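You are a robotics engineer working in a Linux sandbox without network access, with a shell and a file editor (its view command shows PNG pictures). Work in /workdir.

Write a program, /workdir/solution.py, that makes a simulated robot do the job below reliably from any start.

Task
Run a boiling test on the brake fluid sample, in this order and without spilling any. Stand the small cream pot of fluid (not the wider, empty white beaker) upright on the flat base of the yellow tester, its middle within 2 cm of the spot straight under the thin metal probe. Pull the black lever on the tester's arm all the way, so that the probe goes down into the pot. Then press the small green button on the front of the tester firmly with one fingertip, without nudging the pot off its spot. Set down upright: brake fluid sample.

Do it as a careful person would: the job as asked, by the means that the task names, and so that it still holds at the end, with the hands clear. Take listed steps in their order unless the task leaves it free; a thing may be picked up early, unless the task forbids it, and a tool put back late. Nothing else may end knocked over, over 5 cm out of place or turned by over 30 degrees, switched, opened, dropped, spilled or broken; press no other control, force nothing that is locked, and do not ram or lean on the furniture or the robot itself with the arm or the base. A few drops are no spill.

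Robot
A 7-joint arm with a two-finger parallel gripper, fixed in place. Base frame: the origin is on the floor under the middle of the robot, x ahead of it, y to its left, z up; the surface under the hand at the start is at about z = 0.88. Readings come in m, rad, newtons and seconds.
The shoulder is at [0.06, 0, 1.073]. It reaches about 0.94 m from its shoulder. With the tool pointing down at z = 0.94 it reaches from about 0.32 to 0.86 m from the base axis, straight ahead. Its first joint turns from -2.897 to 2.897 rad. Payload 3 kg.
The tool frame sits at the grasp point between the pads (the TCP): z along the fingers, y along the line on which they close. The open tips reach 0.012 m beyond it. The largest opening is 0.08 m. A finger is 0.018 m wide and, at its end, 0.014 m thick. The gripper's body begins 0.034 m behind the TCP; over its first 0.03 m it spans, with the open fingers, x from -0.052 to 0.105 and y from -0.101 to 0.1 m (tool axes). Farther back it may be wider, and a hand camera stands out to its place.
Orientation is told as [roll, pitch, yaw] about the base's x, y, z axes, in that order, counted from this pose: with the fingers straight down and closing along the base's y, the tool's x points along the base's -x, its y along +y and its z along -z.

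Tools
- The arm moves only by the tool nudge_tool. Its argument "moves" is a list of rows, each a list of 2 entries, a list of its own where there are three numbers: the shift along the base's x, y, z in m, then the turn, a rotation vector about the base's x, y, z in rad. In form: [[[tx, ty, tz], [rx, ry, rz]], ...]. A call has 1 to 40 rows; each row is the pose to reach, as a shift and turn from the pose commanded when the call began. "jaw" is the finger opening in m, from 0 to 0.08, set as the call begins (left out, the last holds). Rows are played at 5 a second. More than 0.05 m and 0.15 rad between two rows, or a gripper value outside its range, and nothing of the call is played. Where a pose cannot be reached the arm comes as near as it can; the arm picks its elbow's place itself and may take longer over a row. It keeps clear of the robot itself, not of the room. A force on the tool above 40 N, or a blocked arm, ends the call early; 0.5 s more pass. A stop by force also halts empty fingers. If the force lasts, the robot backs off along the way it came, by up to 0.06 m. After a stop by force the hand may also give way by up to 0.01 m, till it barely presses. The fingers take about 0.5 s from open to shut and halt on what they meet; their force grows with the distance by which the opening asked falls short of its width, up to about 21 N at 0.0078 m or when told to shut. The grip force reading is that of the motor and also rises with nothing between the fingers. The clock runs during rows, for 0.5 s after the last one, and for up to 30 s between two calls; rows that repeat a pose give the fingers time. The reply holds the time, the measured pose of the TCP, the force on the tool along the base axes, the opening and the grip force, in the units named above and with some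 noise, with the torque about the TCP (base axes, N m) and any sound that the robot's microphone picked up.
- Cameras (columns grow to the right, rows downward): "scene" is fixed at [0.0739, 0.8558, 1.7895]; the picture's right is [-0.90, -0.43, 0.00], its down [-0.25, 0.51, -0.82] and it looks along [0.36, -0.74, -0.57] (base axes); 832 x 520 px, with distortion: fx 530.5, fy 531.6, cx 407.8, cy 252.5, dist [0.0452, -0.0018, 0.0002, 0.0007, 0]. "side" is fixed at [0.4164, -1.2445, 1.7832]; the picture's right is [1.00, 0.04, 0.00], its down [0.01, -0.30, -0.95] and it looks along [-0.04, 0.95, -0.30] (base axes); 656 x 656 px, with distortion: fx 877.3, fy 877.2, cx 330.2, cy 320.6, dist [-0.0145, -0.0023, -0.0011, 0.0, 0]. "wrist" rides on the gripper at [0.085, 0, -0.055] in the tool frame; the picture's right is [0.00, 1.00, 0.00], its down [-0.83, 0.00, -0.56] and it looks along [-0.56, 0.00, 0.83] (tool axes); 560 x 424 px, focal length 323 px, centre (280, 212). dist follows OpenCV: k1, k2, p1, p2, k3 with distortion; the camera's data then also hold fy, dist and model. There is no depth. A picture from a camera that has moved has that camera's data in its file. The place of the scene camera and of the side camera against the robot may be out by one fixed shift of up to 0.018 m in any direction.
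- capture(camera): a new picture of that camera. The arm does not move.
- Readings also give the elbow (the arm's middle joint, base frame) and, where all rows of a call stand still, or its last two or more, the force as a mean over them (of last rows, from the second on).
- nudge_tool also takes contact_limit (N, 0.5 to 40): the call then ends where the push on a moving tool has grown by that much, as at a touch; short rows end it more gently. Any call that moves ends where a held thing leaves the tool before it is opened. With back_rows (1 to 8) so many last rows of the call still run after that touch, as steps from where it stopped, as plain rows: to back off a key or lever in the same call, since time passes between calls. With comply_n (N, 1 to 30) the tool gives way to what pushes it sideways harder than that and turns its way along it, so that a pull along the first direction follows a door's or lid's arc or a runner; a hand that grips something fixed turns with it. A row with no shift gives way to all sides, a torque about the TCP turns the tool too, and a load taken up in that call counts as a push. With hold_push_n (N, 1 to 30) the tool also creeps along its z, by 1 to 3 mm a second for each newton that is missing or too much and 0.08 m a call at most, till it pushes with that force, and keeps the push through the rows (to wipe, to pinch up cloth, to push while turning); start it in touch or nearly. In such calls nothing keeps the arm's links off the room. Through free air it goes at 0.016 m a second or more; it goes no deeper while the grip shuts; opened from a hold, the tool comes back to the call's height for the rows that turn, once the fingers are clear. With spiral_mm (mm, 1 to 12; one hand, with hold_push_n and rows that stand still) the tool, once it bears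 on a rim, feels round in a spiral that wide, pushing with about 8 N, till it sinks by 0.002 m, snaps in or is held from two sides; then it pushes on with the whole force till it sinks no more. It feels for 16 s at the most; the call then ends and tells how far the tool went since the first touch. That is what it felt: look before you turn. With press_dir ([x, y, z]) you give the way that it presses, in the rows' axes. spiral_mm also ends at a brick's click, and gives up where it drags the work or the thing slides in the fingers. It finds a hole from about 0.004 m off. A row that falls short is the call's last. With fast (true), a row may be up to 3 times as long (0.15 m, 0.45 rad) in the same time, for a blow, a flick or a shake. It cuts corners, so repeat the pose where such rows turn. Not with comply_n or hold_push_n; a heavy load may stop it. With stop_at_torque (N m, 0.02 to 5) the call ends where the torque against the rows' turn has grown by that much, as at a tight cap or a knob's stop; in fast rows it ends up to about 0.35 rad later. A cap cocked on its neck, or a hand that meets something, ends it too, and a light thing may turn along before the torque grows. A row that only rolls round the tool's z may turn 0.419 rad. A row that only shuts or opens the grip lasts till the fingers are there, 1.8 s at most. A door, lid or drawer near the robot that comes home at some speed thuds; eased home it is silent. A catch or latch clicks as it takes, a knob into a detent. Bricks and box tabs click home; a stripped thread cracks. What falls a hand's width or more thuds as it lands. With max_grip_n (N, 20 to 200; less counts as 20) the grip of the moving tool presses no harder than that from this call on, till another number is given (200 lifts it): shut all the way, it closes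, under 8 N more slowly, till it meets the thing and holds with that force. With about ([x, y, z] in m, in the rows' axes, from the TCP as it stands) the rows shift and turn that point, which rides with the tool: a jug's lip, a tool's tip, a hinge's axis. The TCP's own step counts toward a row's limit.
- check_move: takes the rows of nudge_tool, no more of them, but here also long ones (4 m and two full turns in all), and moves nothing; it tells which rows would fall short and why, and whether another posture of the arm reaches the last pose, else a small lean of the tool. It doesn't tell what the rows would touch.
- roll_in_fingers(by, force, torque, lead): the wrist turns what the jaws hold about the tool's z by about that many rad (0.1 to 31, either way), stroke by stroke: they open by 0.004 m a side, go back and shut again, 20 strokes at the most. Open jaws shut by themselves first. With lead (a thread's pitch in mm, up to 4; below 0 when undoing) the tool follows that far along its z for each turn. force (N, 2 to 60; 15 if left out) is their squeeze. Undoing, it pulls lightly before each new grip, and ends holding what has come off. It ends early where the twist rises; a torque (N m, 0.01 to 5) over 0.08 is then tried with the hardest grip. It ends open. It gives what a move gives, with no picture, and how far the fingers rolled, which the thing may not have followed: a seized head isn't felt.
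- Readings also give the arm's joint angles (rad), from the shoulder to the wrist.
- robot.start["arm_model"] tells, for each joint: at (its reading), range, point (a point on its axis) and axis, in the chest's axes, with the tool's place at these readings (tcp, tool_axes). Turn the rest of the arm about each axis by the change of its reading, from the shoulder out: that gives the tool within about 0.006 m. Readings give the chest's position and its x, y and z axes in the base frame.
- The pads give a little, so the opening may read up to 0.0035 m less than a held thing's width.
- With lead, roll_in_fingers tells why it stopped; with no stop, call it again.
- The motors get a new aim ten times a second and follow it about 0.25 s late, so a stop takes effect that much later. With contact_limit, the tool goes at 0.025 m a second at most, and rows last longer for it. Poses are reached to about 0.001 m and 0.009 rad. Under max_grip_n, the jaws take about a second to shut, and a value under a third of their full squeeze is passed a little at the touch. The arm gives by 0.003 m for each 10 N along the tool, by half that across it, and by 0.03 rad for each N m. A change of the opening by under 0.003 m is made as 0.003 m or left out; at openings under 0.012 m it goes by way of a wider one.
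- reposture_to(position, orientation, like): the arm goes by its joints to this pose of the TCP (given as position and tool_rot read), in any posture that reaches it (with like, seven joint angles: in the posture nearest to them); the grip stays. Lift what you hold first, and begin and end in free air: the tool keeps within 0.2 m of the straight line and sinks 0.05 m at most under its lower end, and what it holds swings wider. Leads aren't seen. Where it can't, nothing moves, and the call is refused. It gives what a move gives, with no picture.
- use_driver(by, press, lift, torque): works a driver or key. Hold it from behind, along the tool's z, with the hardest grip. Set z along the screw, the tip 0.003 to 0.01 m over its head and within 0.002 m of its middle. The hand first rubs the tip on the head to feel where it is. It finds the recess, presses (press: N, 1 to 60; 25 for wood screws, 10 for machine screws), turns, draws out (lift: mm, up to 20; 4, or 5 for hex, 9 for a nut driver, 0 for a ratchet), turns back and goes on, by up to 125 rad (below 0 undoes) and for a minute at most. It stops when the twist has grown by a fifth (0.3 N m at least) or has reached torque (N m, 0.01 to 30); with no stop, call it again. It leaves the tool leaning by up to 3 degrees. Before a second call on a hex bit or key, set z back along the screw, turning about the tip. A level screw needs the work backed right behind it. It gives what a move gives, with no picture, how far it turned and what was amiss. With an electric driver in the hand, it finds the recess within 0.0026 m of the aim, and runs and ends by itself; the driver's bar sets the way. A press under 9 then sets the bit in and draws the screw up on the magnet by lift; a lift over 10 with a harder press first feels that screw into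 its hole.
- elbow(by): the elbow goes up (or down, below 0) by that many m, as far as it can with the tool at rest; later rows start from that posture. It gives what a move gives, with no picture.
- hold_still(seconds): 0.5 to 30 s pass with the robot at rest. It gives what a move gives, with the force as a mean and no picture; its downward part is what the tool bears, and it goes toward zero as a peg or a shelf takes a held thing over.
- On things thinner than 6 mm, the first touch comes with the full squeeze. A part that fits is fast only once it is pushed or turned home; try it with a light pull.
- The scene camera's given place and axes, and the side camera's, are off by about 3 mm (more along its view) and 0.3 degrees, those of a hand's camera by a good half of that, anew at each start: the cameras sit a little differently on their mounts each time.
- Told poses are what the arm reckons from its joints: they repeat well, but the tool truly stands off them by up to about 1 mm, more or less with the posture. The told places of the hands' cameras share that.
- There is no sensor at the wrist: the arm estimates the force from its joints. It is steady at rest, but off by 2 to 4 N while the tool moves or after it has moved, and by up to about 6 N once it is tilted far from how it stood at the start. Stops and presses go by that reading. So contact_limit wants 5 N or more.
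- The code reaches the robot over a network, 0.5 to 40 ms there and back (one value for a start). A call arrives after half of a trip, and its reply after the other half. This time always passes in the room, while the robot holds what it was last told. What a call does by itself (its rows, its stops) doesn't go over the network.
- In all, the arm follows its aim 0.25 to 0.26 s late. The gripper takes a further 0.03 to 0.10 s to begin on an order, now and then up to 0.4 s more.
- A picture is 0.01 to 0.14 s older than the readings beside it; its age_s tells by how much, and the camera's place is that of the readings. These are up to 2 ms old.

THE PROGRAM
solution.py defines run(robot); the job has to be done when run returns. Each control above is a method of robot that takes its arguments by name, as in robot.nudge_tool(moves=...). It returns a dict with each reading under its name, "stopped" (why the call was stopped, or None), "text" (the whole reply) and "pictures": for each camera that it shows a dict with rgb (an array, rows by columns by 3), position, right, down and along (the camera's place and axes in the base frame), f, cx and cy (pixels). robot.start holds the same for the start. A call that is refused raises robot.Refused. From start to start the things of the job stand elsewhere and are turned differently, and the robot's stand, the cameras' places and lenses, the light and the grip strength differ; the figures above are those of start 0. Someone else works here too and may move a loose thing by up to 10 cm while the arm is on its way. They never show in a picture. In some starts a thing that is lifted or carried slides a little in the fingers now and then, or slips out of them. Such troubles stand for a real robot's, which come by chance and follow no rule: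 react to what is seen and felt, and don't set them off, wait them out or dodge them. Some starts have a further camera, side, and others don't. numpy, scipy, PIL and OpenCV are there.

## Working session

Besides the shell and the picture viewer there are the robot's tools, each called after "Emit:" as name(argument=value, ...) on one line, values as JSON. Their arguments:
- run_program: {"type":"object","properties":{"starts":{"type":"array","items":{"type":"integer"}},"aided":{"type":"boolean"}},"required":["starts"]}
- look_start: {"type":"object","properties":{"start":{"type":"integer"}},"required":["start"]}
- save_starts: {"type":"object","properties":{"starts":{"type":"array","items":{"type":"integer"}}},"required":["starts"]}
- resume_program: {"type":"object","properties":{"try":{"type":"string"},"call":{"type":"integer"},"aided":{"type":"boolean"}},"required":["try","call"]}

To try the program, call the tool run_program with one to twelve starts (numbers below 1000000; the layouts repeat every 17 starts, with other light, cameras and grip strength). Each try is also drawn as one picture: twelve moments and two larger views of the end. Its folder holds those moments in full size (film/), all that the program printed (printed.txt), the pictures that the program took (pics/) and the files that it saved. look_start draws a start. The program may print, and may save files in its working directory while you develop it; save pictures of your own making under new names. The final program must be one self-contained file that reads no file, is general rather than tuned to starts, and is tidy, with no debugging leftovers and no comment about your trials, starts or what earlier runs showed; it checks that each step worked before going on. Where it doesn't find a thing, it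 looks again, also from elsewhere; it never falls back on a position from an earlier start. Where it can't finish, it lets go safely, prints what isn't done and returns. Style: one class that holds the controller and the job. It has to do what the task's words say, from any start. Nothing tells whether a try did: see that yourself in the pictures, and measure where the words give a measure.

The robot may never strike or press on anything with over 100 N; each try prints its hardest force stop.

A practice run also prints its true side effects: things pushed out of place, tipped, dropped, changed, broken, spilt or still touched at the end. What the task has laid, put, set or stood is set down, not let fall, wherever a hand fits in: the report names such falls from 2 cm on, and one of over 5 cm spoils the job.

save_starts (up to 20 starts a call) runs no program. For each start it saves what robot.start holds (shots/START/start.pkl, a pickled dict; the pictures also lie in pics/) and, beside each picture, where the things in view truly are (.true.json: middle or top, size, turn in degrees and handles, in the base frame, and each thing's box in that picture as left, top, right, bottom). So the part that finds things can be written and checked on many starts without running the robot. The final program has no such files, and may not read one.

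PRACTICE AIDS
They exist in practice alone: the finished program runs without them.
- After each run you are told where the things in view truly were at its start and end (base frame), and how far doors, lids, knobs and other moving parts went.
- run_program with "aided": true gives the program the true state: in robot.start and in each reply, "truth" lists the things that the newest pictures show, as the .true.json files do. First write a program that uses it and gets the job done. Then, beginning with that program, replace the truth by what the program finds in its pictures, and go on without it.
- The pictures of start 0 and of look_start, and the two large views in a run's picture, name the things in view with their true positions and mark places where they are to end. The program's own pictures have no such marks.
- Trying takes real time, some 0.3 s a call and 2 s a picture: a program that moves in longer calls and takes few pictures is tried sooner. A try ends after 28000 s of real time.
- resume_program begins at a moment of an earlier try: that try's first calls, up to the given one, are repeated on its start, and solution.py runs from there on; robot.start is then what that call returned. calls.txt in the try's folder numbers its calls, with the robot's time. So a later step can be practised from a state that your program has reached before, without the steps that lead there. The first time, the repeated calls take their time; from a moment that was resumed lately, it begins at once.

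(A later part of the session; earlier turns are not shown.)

View /tmp/m_scene0.png

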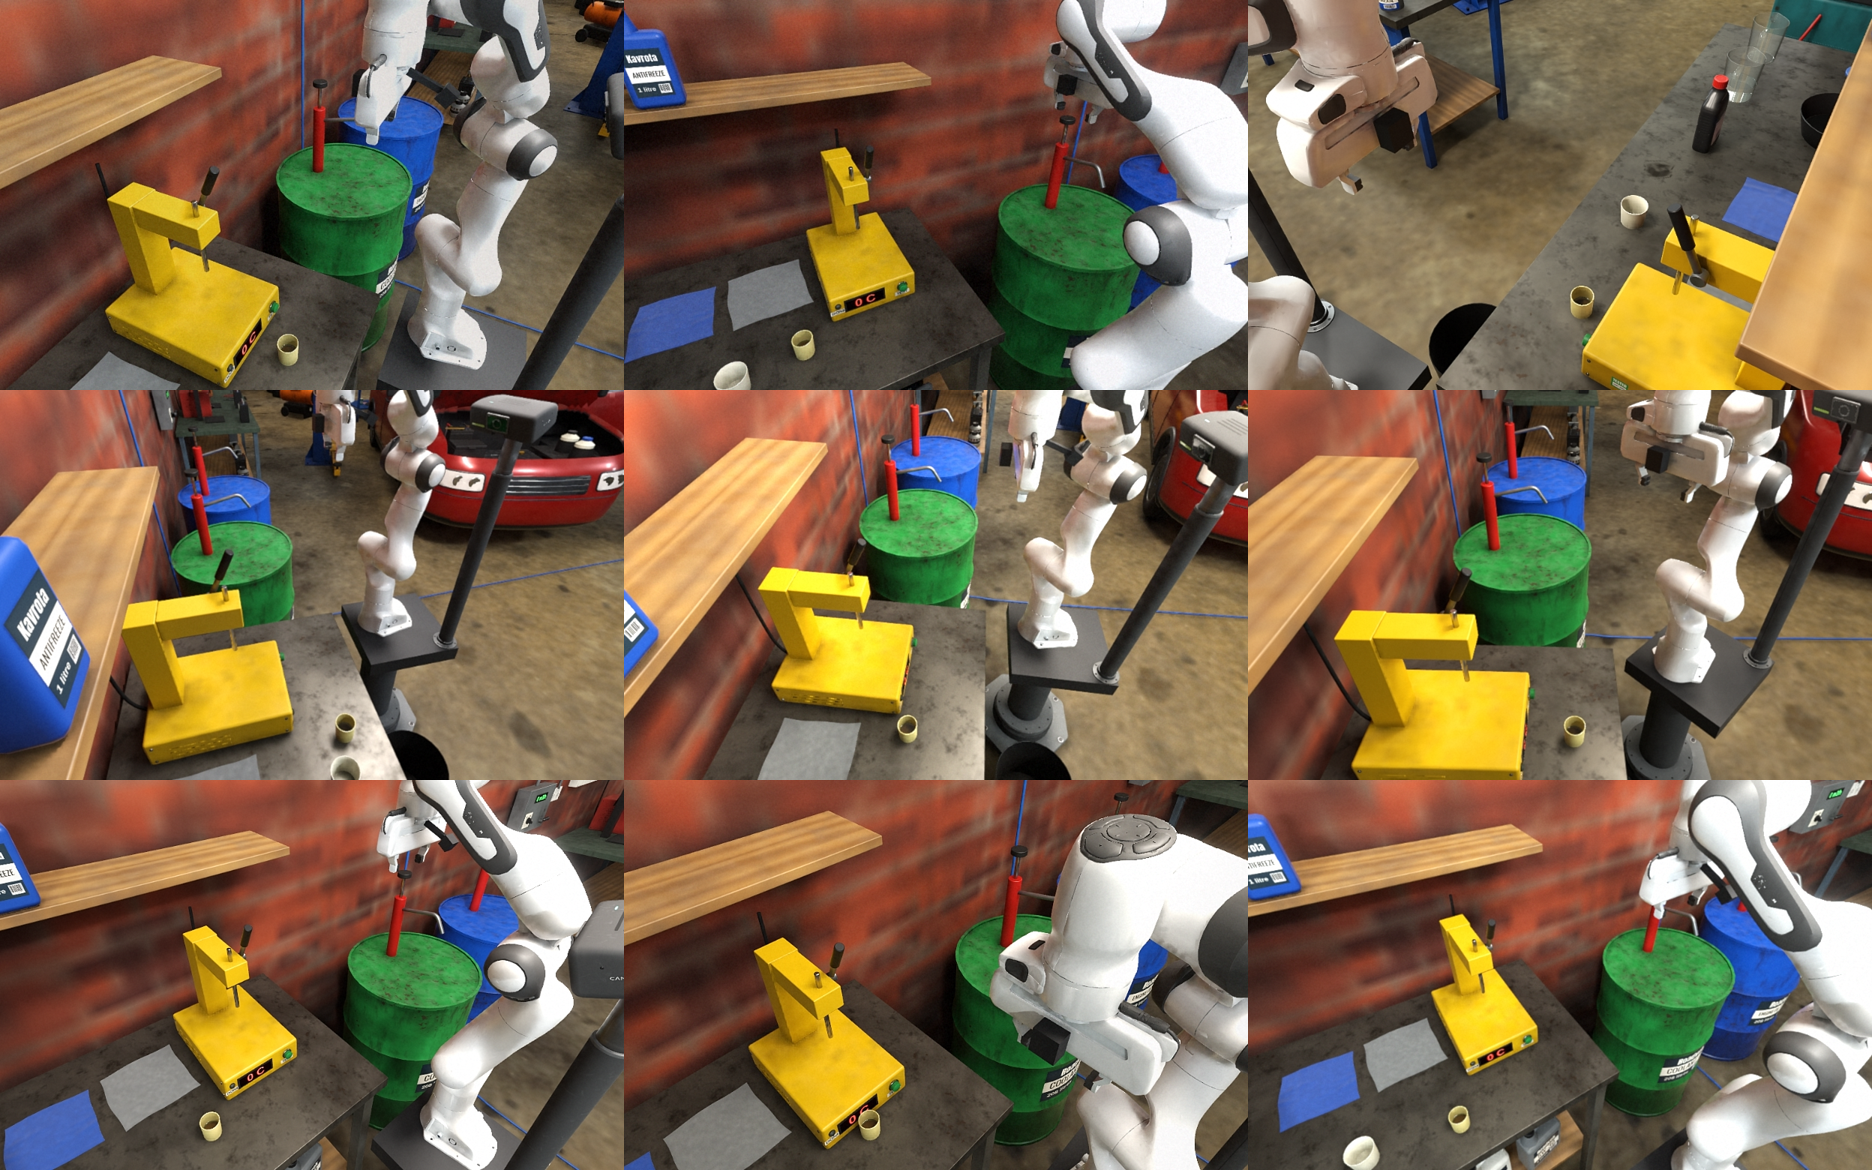

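View /tmp/m_scene1.png

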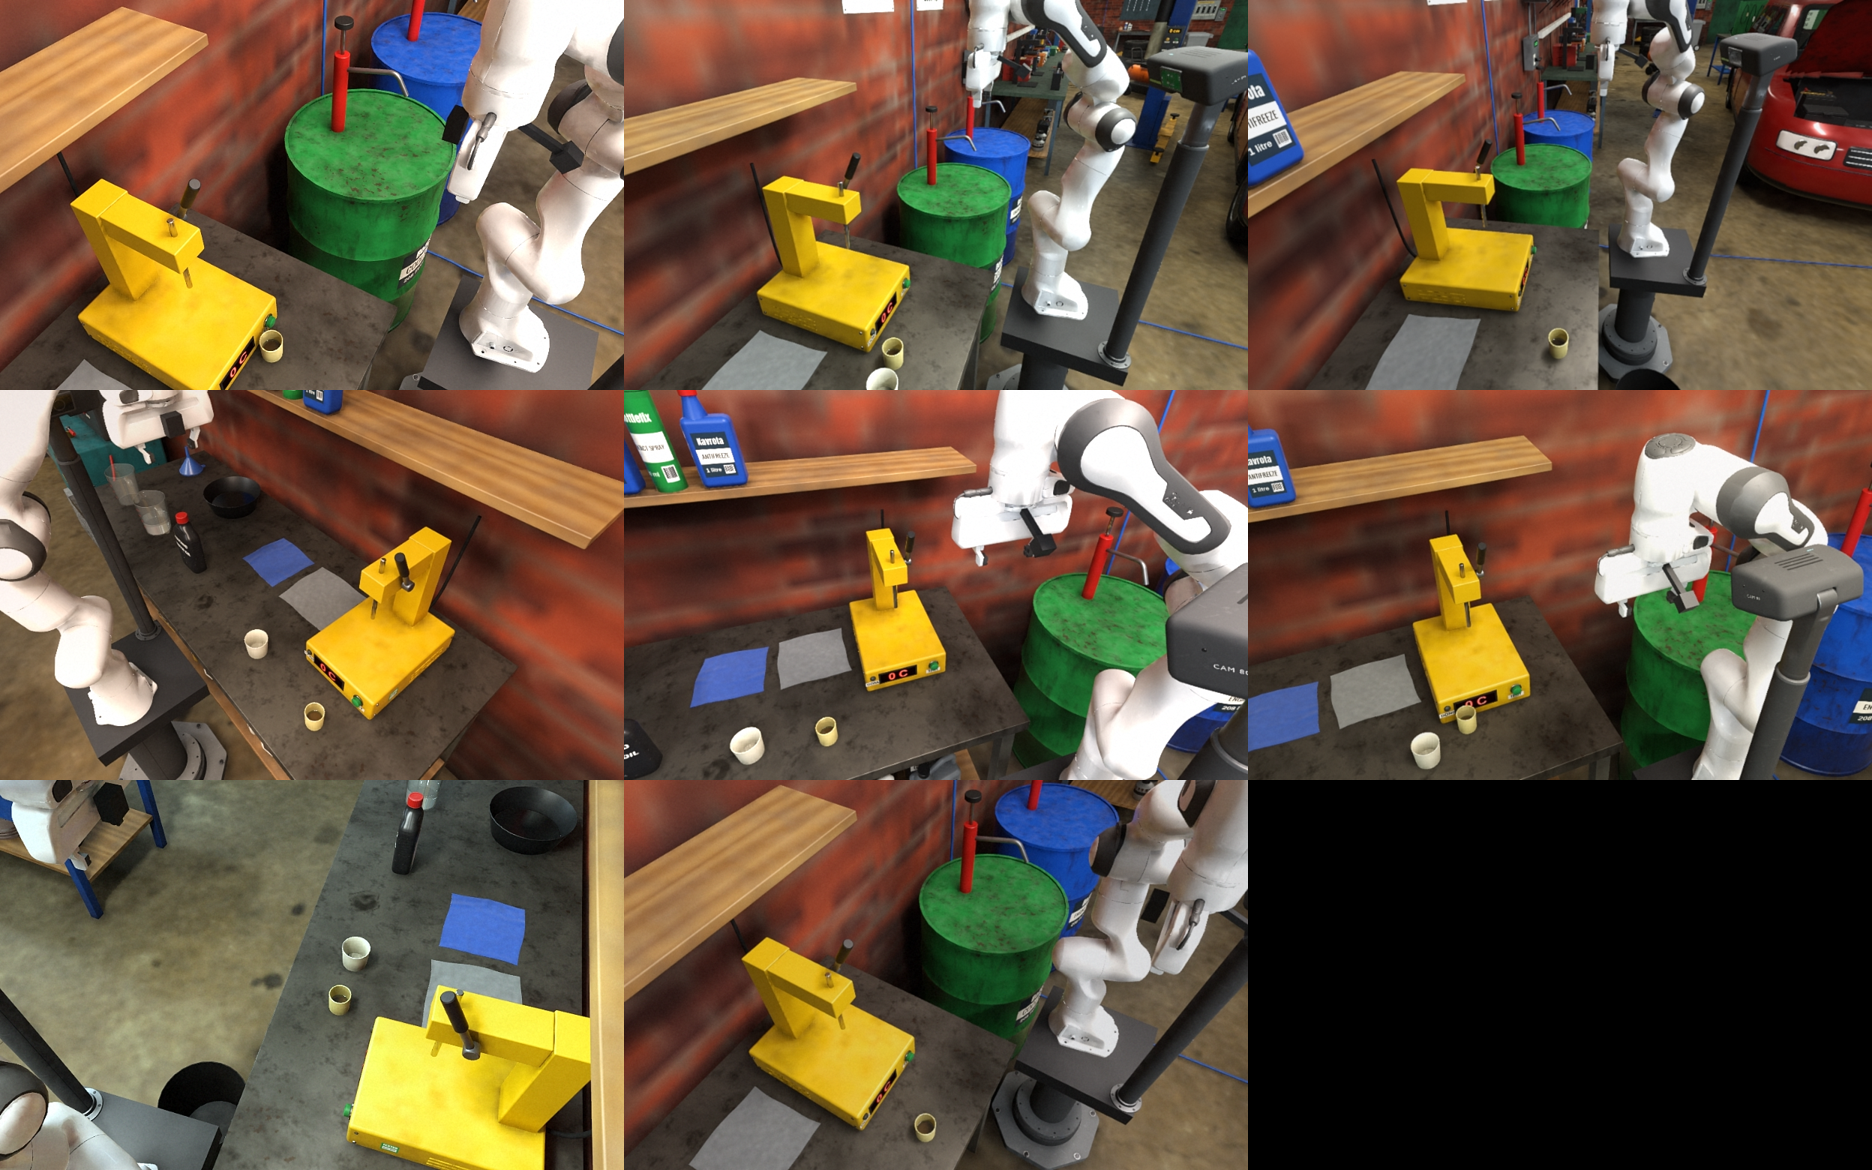

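View /tmp/m_wrist0.png

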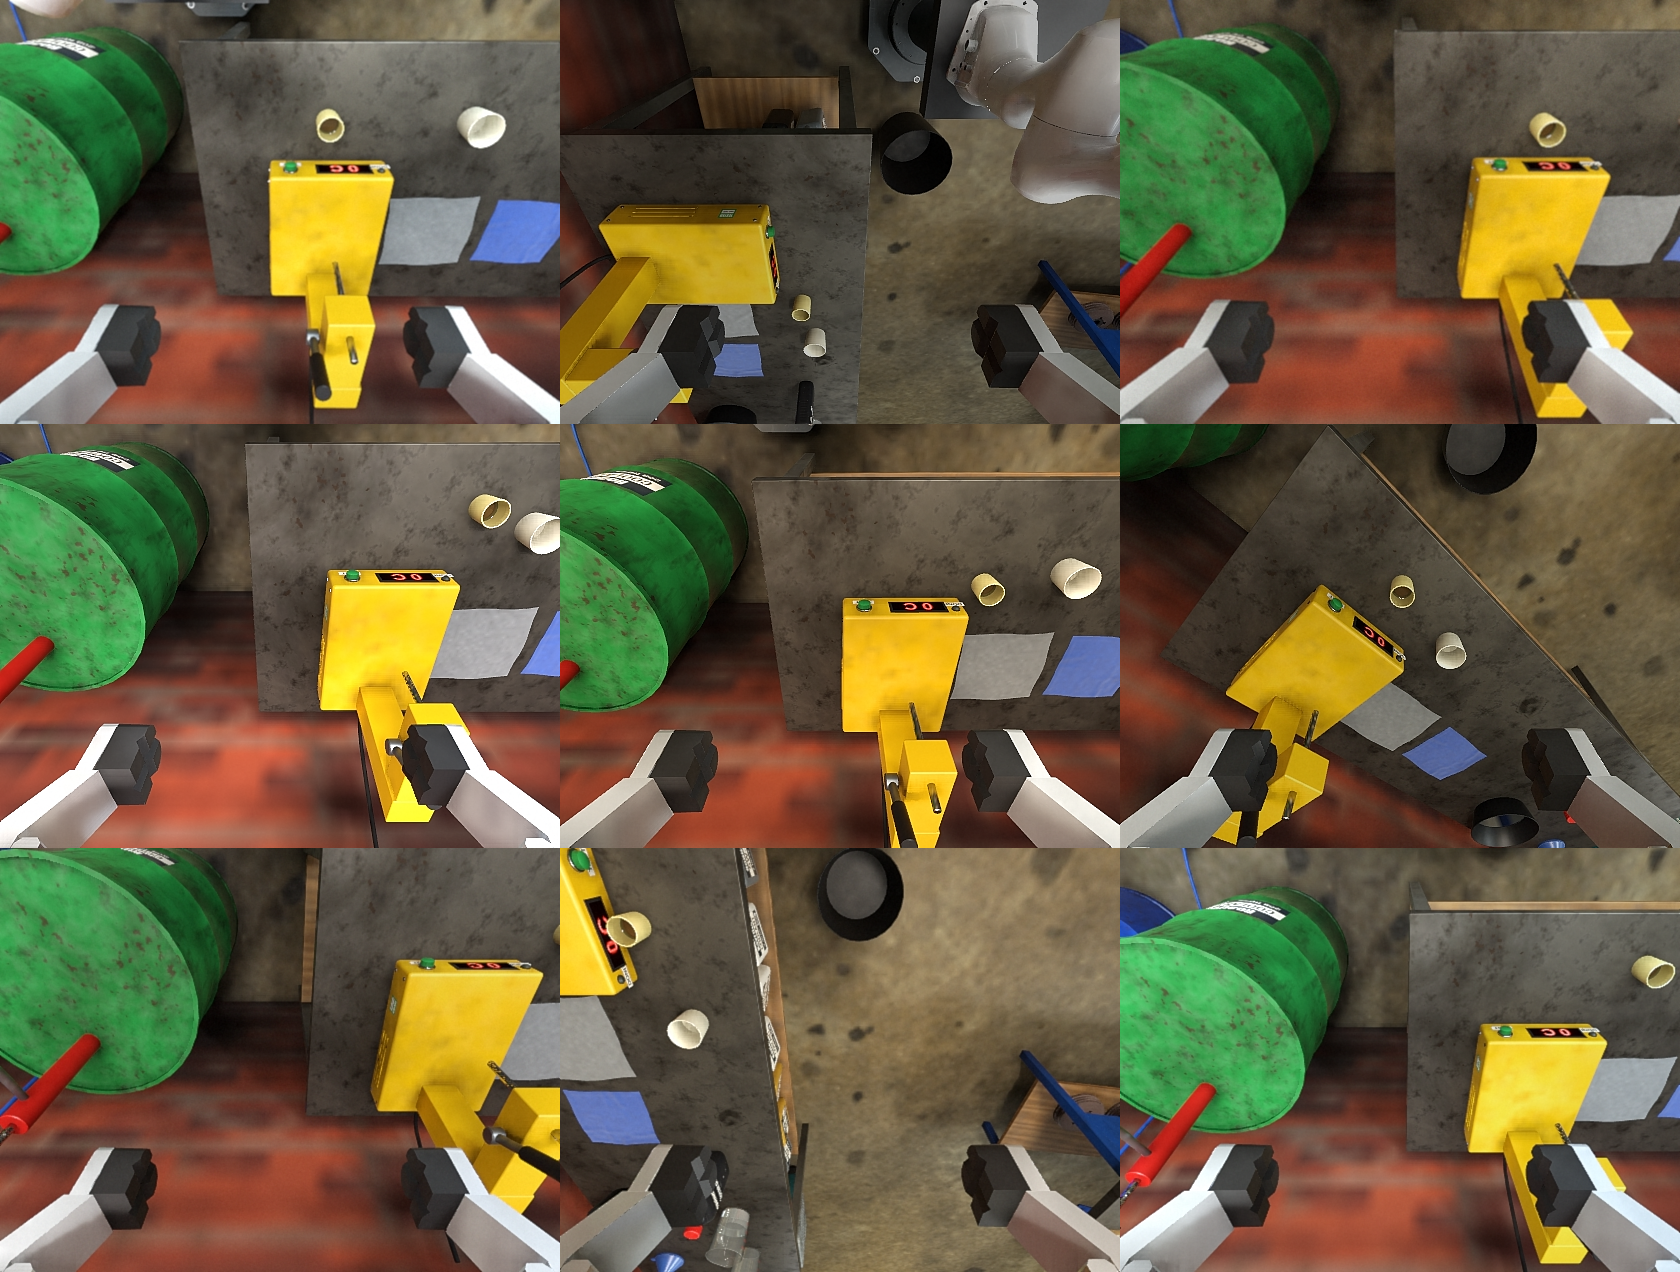

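View /tmp/m_wrist1.png

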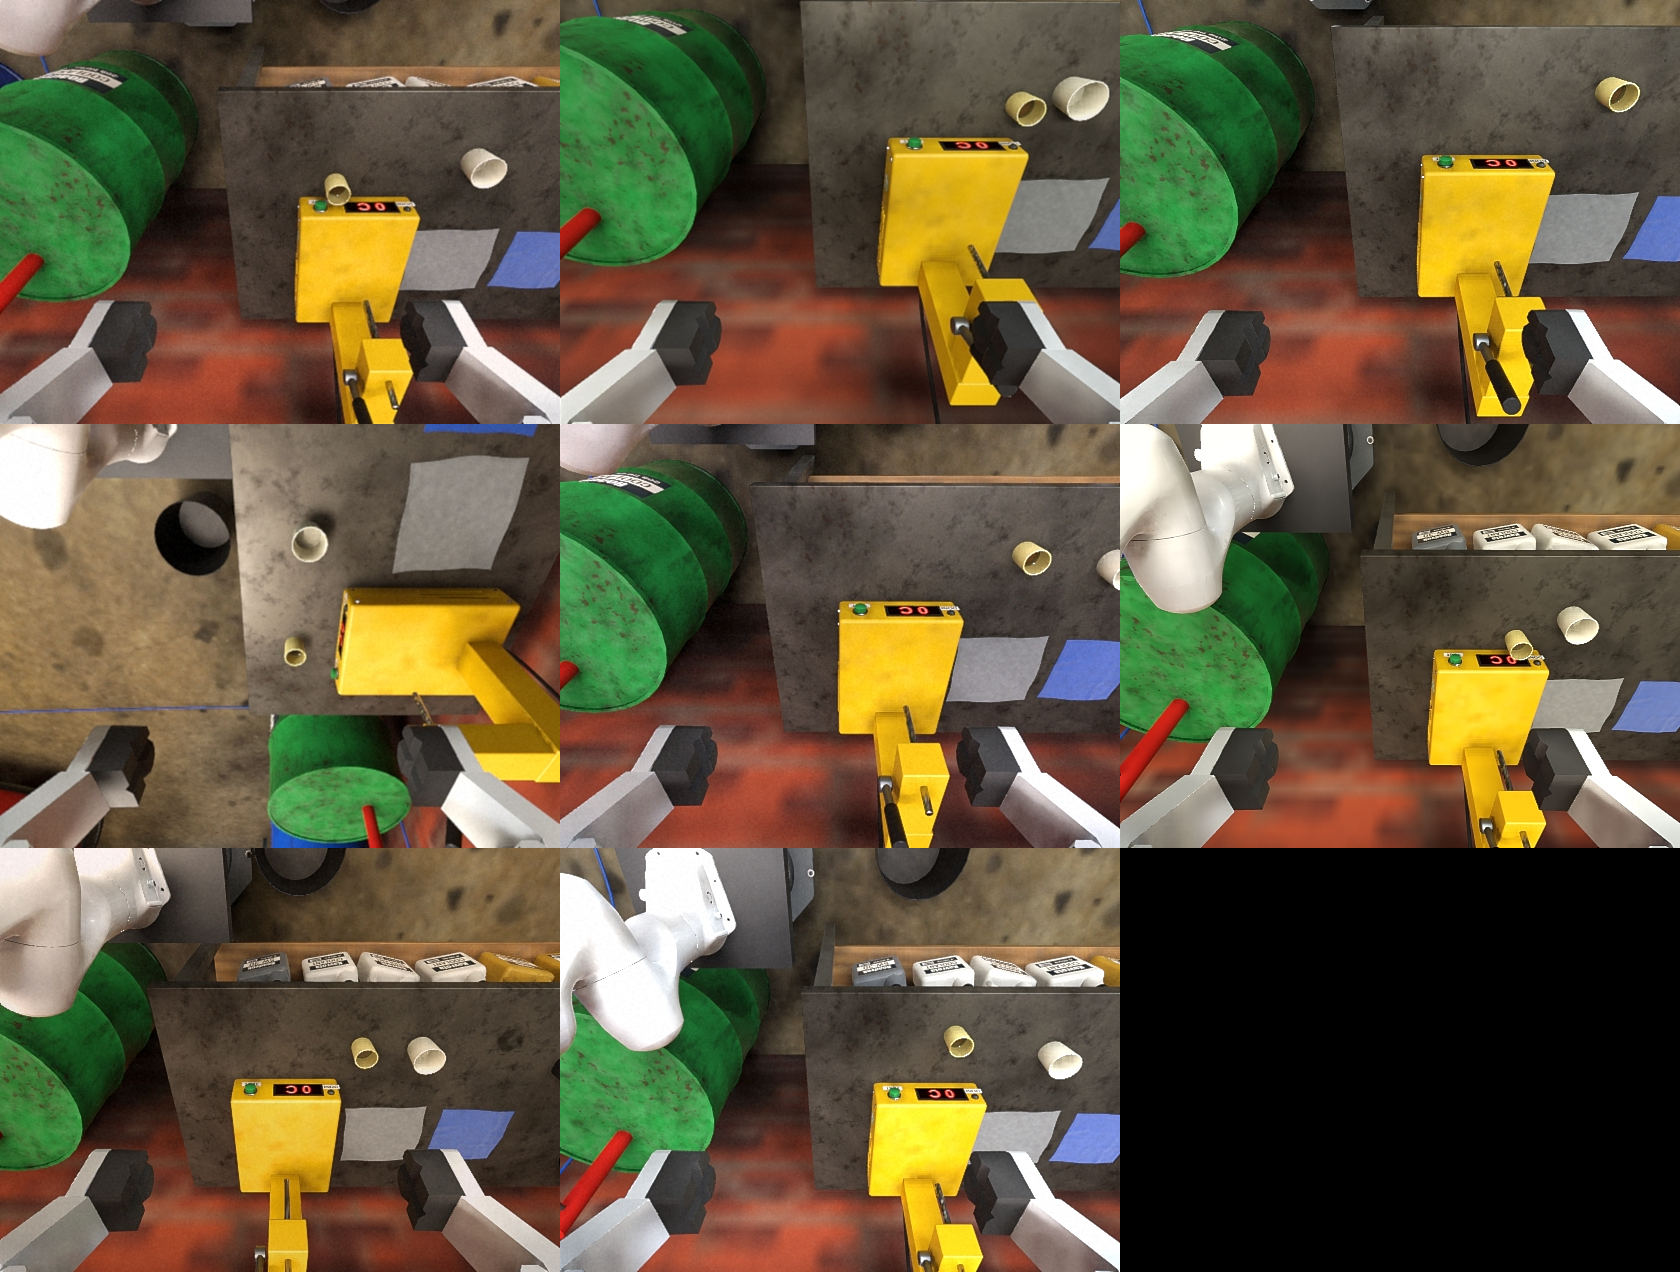

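View /tmp/m_side0.png

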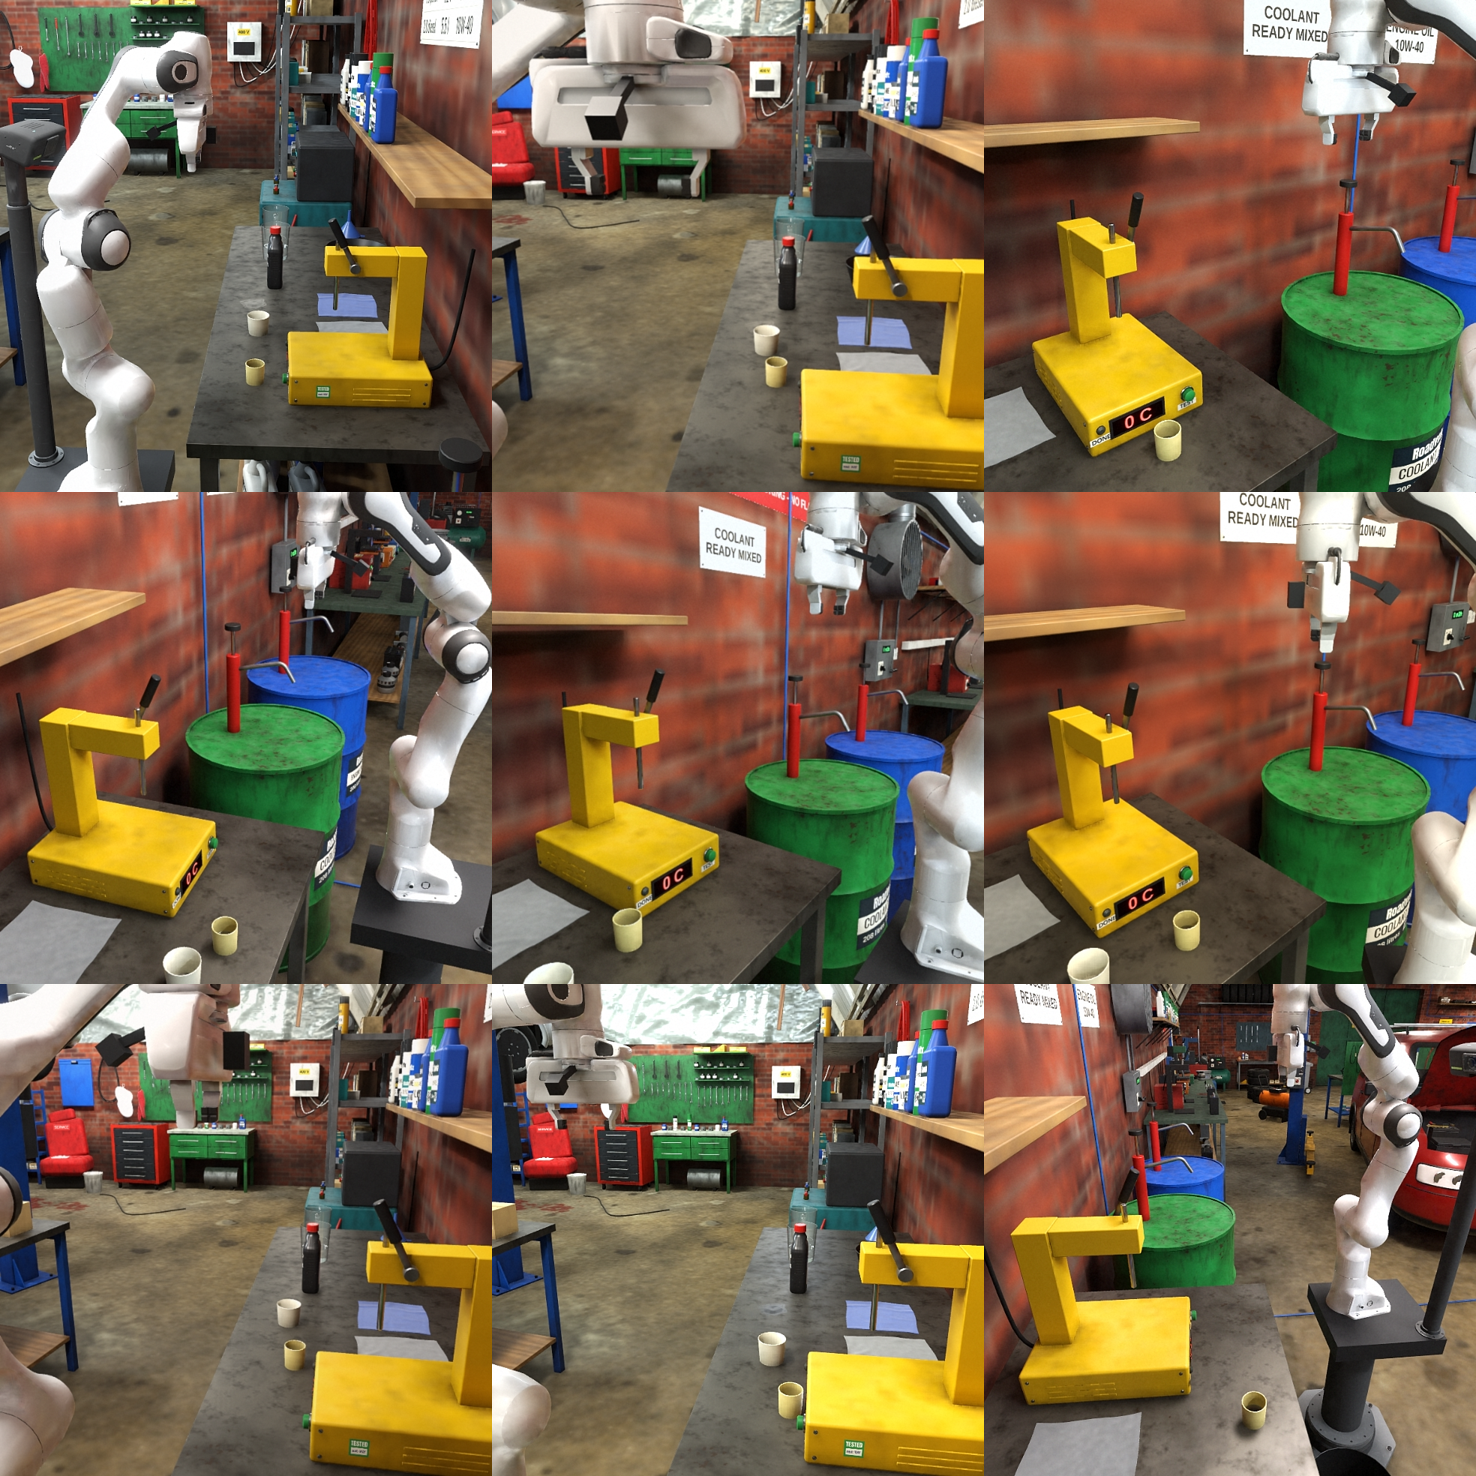

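```bash
mkdir -p /workdir/dev && cd /workdir && cat > dev/common.py <<'EOF'
import pickle, json, numpy as np, cv2
from PIL import Image
def load(i): return pickle.load(open(f'/workdir/shots/{i}/start.pkl','rb'))
def truth(i):
    out={}
    import glob
    for f in glob.glob(f'/workdir/shots/{i}/pics/*.true.json'):
        for th in json.load(open(f))['things']: out[th['name']]=th
    return out
def tester_true(i):
    t=truth(i)['brake fluid tester seat']
    return np.array(t['top']), np.radians(t['yaw']+90)
def project(p,P):
    P=np.atleast_2d(P)-np.asarray(p['position'])
    z=P@np.asarray(p['along']); x=P@np.asarray(p['right'])/z; y=P@np.asarray(p['down'])/z
    if 'dist' in p:
        k1,k2,p1,p2,k3=p['dist']; r2=x*x+y*y; g=1+k1*r2+k2*r2**2+k3*r2**3
        x,y=x*g+2*p1*x*y+p2*(r2+2*x*x), y*g+p1*(r2+2*y*y)+2*p2*x*y
    return np.stack([p['f']*x+p['cx'],p.get('fy',p['f'])*y+p['cy']],-1)
def ray(p,uv):
    uv=np.atleast_2d(np.asarray(uv,float))
    K=np.array([[p['f'],0,p['cx']],[0,p.get('fy',p['f']),p['cy']],[0,0,1]])
    n=cv2.undistortPoints(uv.reshape(-1,1,2),K,np.asarray(p.get('dist',np.zeros(5)),float)).reshape(-1,2)
    return n[:,:1]*np.asarray(p['right'])+n[:,1:]*np.asarray(p['down'])+np.asarray(p['along'])
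def Rz(a): c,s=np.cos(a),np.sin(a); return np.array([[c,-s,0],[s,c,0],[0,0,1]])
def loadpic(path):
    p=json.load(open(path[:-4]+'.json')); p['rgb']=np.array(Image.open(path).convert('RGB'))
    for k in ('position','right','down','along'): p[k]=np.array(p[k])
    return p
EOF
python3 -c "
import sys; sys.path.insert(0,'dev')
from common import *
ims=[]
for i,c in ((0,'side'),(6,'side'),(5,'side'),(10,'side'),(1,'side'),(2,'scene')):
    s=load(i); p=s['pictures'][c]
    tcp=np.array(s['position']); R=np.array(s['arm_model']['tool_axes']).T
    ctr=project(p,tcp+R@[0.02,0,-0.08])[0]
    d=(tcp-p['position'])@p['along']; h=int(0.16*p['f']/d)
    k=600/(2*h)
    M=np.array([[k,0,300-k*ctr[0]],[0,k,300-k*ctr[1]]])
    im=cv2.warpAffine(p['rgb'],M,(600,600),flags=cv2.INTER_CUBIC)
    for x in np.arange(-0.06,0.121,0.02):
        for z in np.arange(-0.22,0.021,0.02):
            q=M@np.r_[project(p,tcp+R@[x,0,z])[0],1]
            cv2.circle(im,tuple(int(v) for v in q),2,(0,255,255) if abs(x)>1e-6 and abs(z)>1e-6 else (255,0,255),-1)
    ims.append(im)
Image.fromarray(np.vstack([np.hstack(ims[:3]),np.hstack(ims[3:])])).save('/tmp/hand.png')
"
```

```text
(no output)
```

View /tmp/hand.png

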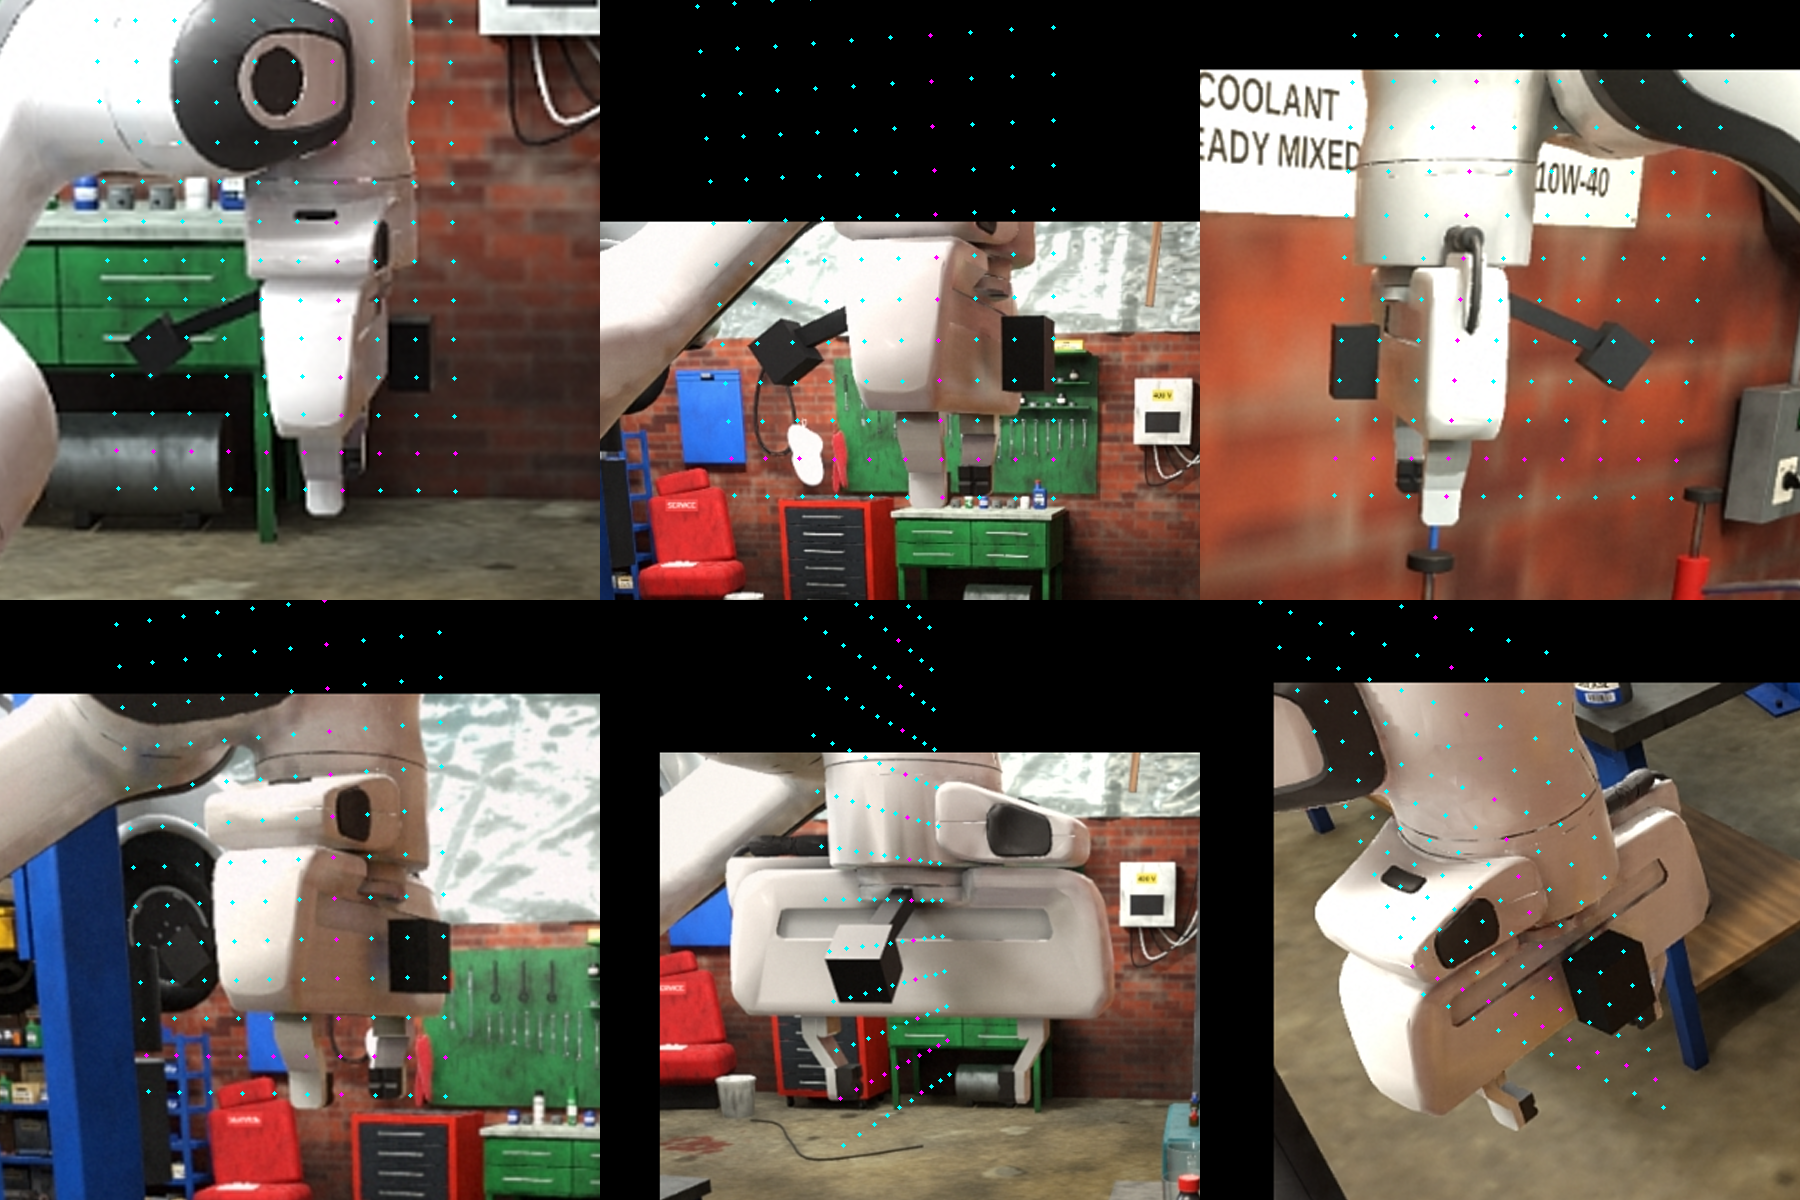

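```bash
cd /workdir && cat > dev/kin.py <<'EOF'
import numpy as np
from scipy.spatial.transform import Rotation as Rot
DOWN=np.diag([-1.,1,-1])
def Rz(a): c,s=np.cos(a),np.sin(a); return np.array([[c,-s,0],[s,c,0],[0,0,1]])
def rotm(ax,a):
    x,y,z=ax; K=np.array([[0,-z,y],[z,0,-x],[-y,x,0]]); return np.eye(3)+np.sin(a)*K+(1-np.cos(a))*K@K
def hand(az,dip,roll=0.):
    z=np.array([np.cos(dip),0,-np.sin(dip)]); x=np.array([np.sin(dip),0,np.cos(dip)])
    return Rz(az)@np.column_stack([x,np.cross(z,x),z])@Rz(roll)
class Arm:
    def __init__(s,start):
        m=start['arm_model']; c=np.array(start['chest position'])
        s.at=np.array(m['at']); s.lo,s.hi=np.array(m['range']).T
        s.pt=np.array(m['point'])+c; s.ax=np.array(m['axis']); s.ax/=np.linalg.norm(s.ax,axis=1)[:,None]
        s.tcp=np.array(m['tcp'])+c; s.R=np.array(m['tool_axes']).T
    def fk(s,q):
        R=np.eye(3); t=np.zeros(3); P=[];A=[]
        for p,a,d in zip(s.pt,s.ax,q-s.at):
            P.append(R@p+t); A.append(R@a)
            R=R@rotm(a,d); t=P[-1]-R@p
        return R@s.tcp+t,R@s.R,np.array(P),np.array(A)
    def ik(s,p,R,q,n=60,pull=0.0):
        q=np.array(q,float)
        for i in range(n):
            t,Rt,P,A=s.fk(q)
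            e=np.r_[p-t,Rot.from_matrix(R@Rt.T).as_rotvec()]
            if np.abs(e).max()<1e-4: return q
            J=np.vstack([np.cross(A,t-P).T,A.T])
            dq=J.T@np.linalg.solve(J@J.T+1e-4*np.eye(6),e)
            dq*=min(1,0.4/np.abs(dq).max())
            q=np.clip(q+dq,s.lo,s.hi)
        return None
EOF
cat > dev/base.py <<'EOF'
class Bot:
    def __init__(s,robot):
        s.r=robot; s.last=robot.start; s.arm=Arm(robot.start)
        s.tr={t['name']:t for t in robot.start.get('truth',[])} if isinstance(robot.start.get('truth'),list) else {t['name']:t for t in robot.start['truth']['things']}
        t=s.tr['brake fluid tester seat']; s.o=np.array([*t['top'][:2],0]); s.yaw=np.radians(t['yaw']+90); s.T=Rz(s.yaw)
    def W(s,p): return s.o+s.T@np.array(p,float)
    def pose(s):
        return np.array(s.last['position']),Rot.from_euler('xyz',s.last['tool_rot']).as_matrix()@DOWN
    def rows(s,way,step=0.04,turn=0.12):
        p0,R0=s.pose(); p,R=p0,R0; rows=[]
        for p1,R1 in way:
            rv=Rot.from_matrix(R1@R.T).as_rotvec()
            n=int(max(1,np.ceil(np.linalg.norm(p1-p)/step),np.ceil(np.linalg.norm(rv)/turn)))
            for k in range(1,n+1):
                Rk=Rot.from_rotvec(rv*k/n).as_matrix()@R
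                rows.append([(p+(p1-p)*k/n-p0).tolist(),Rot.from_matrix(Rk@R0.T).as_rotvec().tolist()])
            p,R=p1,R1
        return rows
    def go(s,way,step=0.04,turn=0.12,**kw):
        s.last=s.r.nudge_tool(moves=s.rows(way,step,turn),**kw)
        p,R=s.pose(); l=s.last
        print('go err',np.round(s.T.T@(p-way[-1][0]),4),np.round(Rot.from_matrix(R@way[-1][1].T).as_rotvec(),3),l['stopped'],'q',l['joint angles'],'F',l['contact_force'],'w',l['gripper_width'],l['gripper_force'],'t',l['clock'],list(l['pictures']))
        return l
    def repo(s,p,R,like=None):
        kw={} if like is None else dict(like=[float(v) for v in like])
        s.last=s.r.reposture_to(position=[float(v) for v in p],orientation=Rot.from_matrix(R@DOWN).as_euler('xyz').tolist(),**kw)
        print('repo',s.last['text'])
EOF
cat > dev/e1.py <<'EOF'
def run(robot):
    b=Bot(robot); d=np.radians
    print(type(robot.start['truth']))
    H=lambda az,dip: hand(b.yaw+d(az),d(dip))
    p0,R0=b.pose()
    r=robot.check_move(moves=[[(b.W([-0.33,0,1.3])-p0).tolist(),Rot.from_matrix(H(20,30)@R0.T).as_rotvec().tolist()]])
    print({k:v for k,v in r.items()})
    r=robot.check_move(moves=[[[0,0,-0.1],[0,0,0]],[[1.0,0,-0.1],[0,0,0]]]); print(r)
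    r=robot.check_move(moves=[[[0,0,-0.1],[0,0,0]]]); print(r)
    b.repo(b.W([-0.30,0,1.3]),H(20,30))
    r=robot.capture(camera='wrist'); print(r['text'],list(r))
    robot.capture(camera='side')
    l=b.go([(b.W([-0.25,0,1.15]),H(10,18))]); print(l['text'])
    b.go([(b.W([-0.22,0,1.02]),H(0,18))])
    b.go([(b.W([-0.22,-0.1,1.2]),H(25,0))])
    b.go([(b.W([-0.1,-0.25,1.25]),H(65,0))])
    b.go([(b.W([0.02,-0.28,1.25]),H(80,0))])
    b.go([(b.W([0.02,-0.25,1.25]),H(80,-20))])
    b.go([(b.W([-0.1,-0.25,1.3]),H(60,0))])
    b.go([(b.W([-0.25,0,1.3]),H(10,0))])
EOF
cat dev/kin.py dev/base.py dev/e1.py > solution.py
```

```text
(no output)
```

Emit:
run_program(starts=[8], aided=true)

```text
start 8: the program ran to its end; ended at 16 s after 14 calls; force stops 0; side effects: none; picture: runs/002_start8/film.png
truly, at the start (base frame, m): brake fluid sample pot middle [0.477, 0.552, 0.908], turned 152.0 degrees; brake fluid tester seat top [0.73, 0.35, 0.97], turned -90.0 degrees; brake fluid tester probe lever middle [0.741, 0.298, 1.288], turned to 0.0 degrees (shut 0.0, open 75.0); brake fluid tester start button middle [0.6, 0.265, 0.935], slid to -0.0 (shut 0.0, open 0.004)
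truly, at the end (base frame, m): brake fluid sample pot middle [0.477, 0.552, 0.908], turned 152.0 degrees; brake fluid tester seat top [0.73, 0.35, 0.97], turned -90.0 degrees; brake fluid tester probe lever middle [0.741, 0.298, 1.288], turned to 0.0 degrees (shut 0.0, open 75.0); brake fluid tester start button middle [0.6, 0.265, 0.935], slid to -0.0 (shut 0.0, open 0.004); brake fluid tester probe middle [0.73, 0.35, 1.197], slid to 0.0 (shut 0.0, open 0.122)
truly, parts that move: brake fluid tester probe lever turns from 0 (shut) to 75 (open) degrees: 0 at the start, 0 to 0 on the way, 0 at the end; brake fluid tester start button slides from 0 (shut) to 4 (open) mm: -0 at the start, -0 to -0 on the way, -0 at the end; brake fluid tester probe slides from 0 (shut) to 122 (open) mm: 0 at the start, 0 to 0 on the way, 0 at the end
'handles': [[0.724, 0.298, 1.321]], 'moves': 'turns', 'axis': [0.0, -1.0, 0.0], 'pivot': [0.77, 0.298, 1.23], 'now': 0.0, 'shut_open': [0.0, 75.0]}, {'name': 'brake fluid tester start button', 'centre': [0.6, 0.265, 0.935], 'handles': [[0.594, 0.265, 0.935]], 'moves': 'slides', 'axis': [1.0, 0.0, 0.0], 'now': -0.0, 'shut_open': [0.0, 0.004]}], 'pictures': {}}
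repo clock: 3.7
position: [0.4302, 0.35, 1.2994]
tool_rot: [0.005, 1.047, -2.787]
contact_force: [-2.9, -0.3, 0.2]
torque: [0.07, -0.04, 0.01]
gripper_width: 0.08
gripper_force: 0.2
joint angles: [0.833, -0.559, -0.037, 2.381, -0.944, 0.499, -2.044]
elbow: [-0.0029, -0.074, 1.3851]
chest position: [-0.0001, -0.0001, 1.0731]
chest axes: [[1.0, 0.0, 0.0], [0.0, 1.0, 0.0], [0.0, 0.0, 1.0]]
taken ['stopped', 'text', 'taken', 'truth', 'pictures']
go err [0.     0.0002 0.0005] [ 0.004 -0.001  0.003] None q [0.546, -0.305, 0.201, 2.438, -1.871, 0.534, -0.967] F [-2.3, 2.0, 0.2] w 0.08 0.1 t 5.2 []
clock: 5.2
position: [0.48, 0.3502, 1.1505]
tool_rot: [-0.014, 1.258, -2.977]
contact_force: [-2.3, 2.0, 0.2]
torque: [-0.06, 0.01, -0.01]
gripper_width: 0.08
gripper_force: 0.1
joint angles: [0.546, -0.305, 0.201, 2.438, -1.871, 0.534, -0.967]
elbow: [0.036, 0.005, 1.399]
joints allow a turn about the tool's z of: [2.967, -2.618]
chest position: [-0.0, -0.0001, 1.0731]
chest axes: [[1.0, 0.0, -0.0001], [0.0, 1.0, 0.0], [0.0001, 0.0, 1.0]]
go err [-0.0005  0.0002  0.0007] [-0.004 -0.003 -0.005] None q [0.555, 0.024, 0.271, 2.41, -1.965, 0.869, -0.689] F [-3.9, 2.4, 0.5] w 0.08 0.0 t 6.6 []
go err [-0.0001 -0.0002 -0.0002] [-0.002  0.004 -0.001] None q [1.026, -0.546, -0.501, 2.546, -2.848, 0.538, -0.508] F [-3.2, 3.7, -1.1] w 0.08 0.0 t 8.6 []
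go err [-0.006   0.0084 -0.0034] [ 0.004  0.001 -0.037] None q [1.936, -1.194, -1.447, 1.696, -2.85, -0.574, -1.449] F [-3.8, 5.3, -0.9] w 0.08 0.1 t 10.9 []
go err [-0.124   0.0383 -0.0034] [ 0.003  0.001 -0.299] None q [1.941, -1.192, -1.45, 1.689, -2.85, -0.574, -1.449] F [-3.3, 4.7, 0.3] w 0.08 0.0 t 11.7 []
go err [-0.1214  0.009  -0.0036] [-0.312  0.106 -0.298] None q [1.951, -1.215, -1.447, 1.684, -2.85, -0.567, -1.463] F [-3.8, 3.2, -2.1] w 0.08 0.1 t 12.4 []
go err [-0.001   0.0017 -0.0012] [ 0.003  0.001 -0.009] None q [1.925, -1.094, -1.396, 1.621, -2.854, -0.572, -1.328] F [-4.0, 3.5, -0.7] w 0.08 0.0 t 13.5 []
go err [ 0.0016 -0.0026  0.0016] [0.006 0.006 0.006] None q [1.738, -0.651, -0.723, 2.391, -2.142, 1.091, -1.253] F [-2.5, 2.3, -1.5] w 0.08 0.1 t 15.6 []
```

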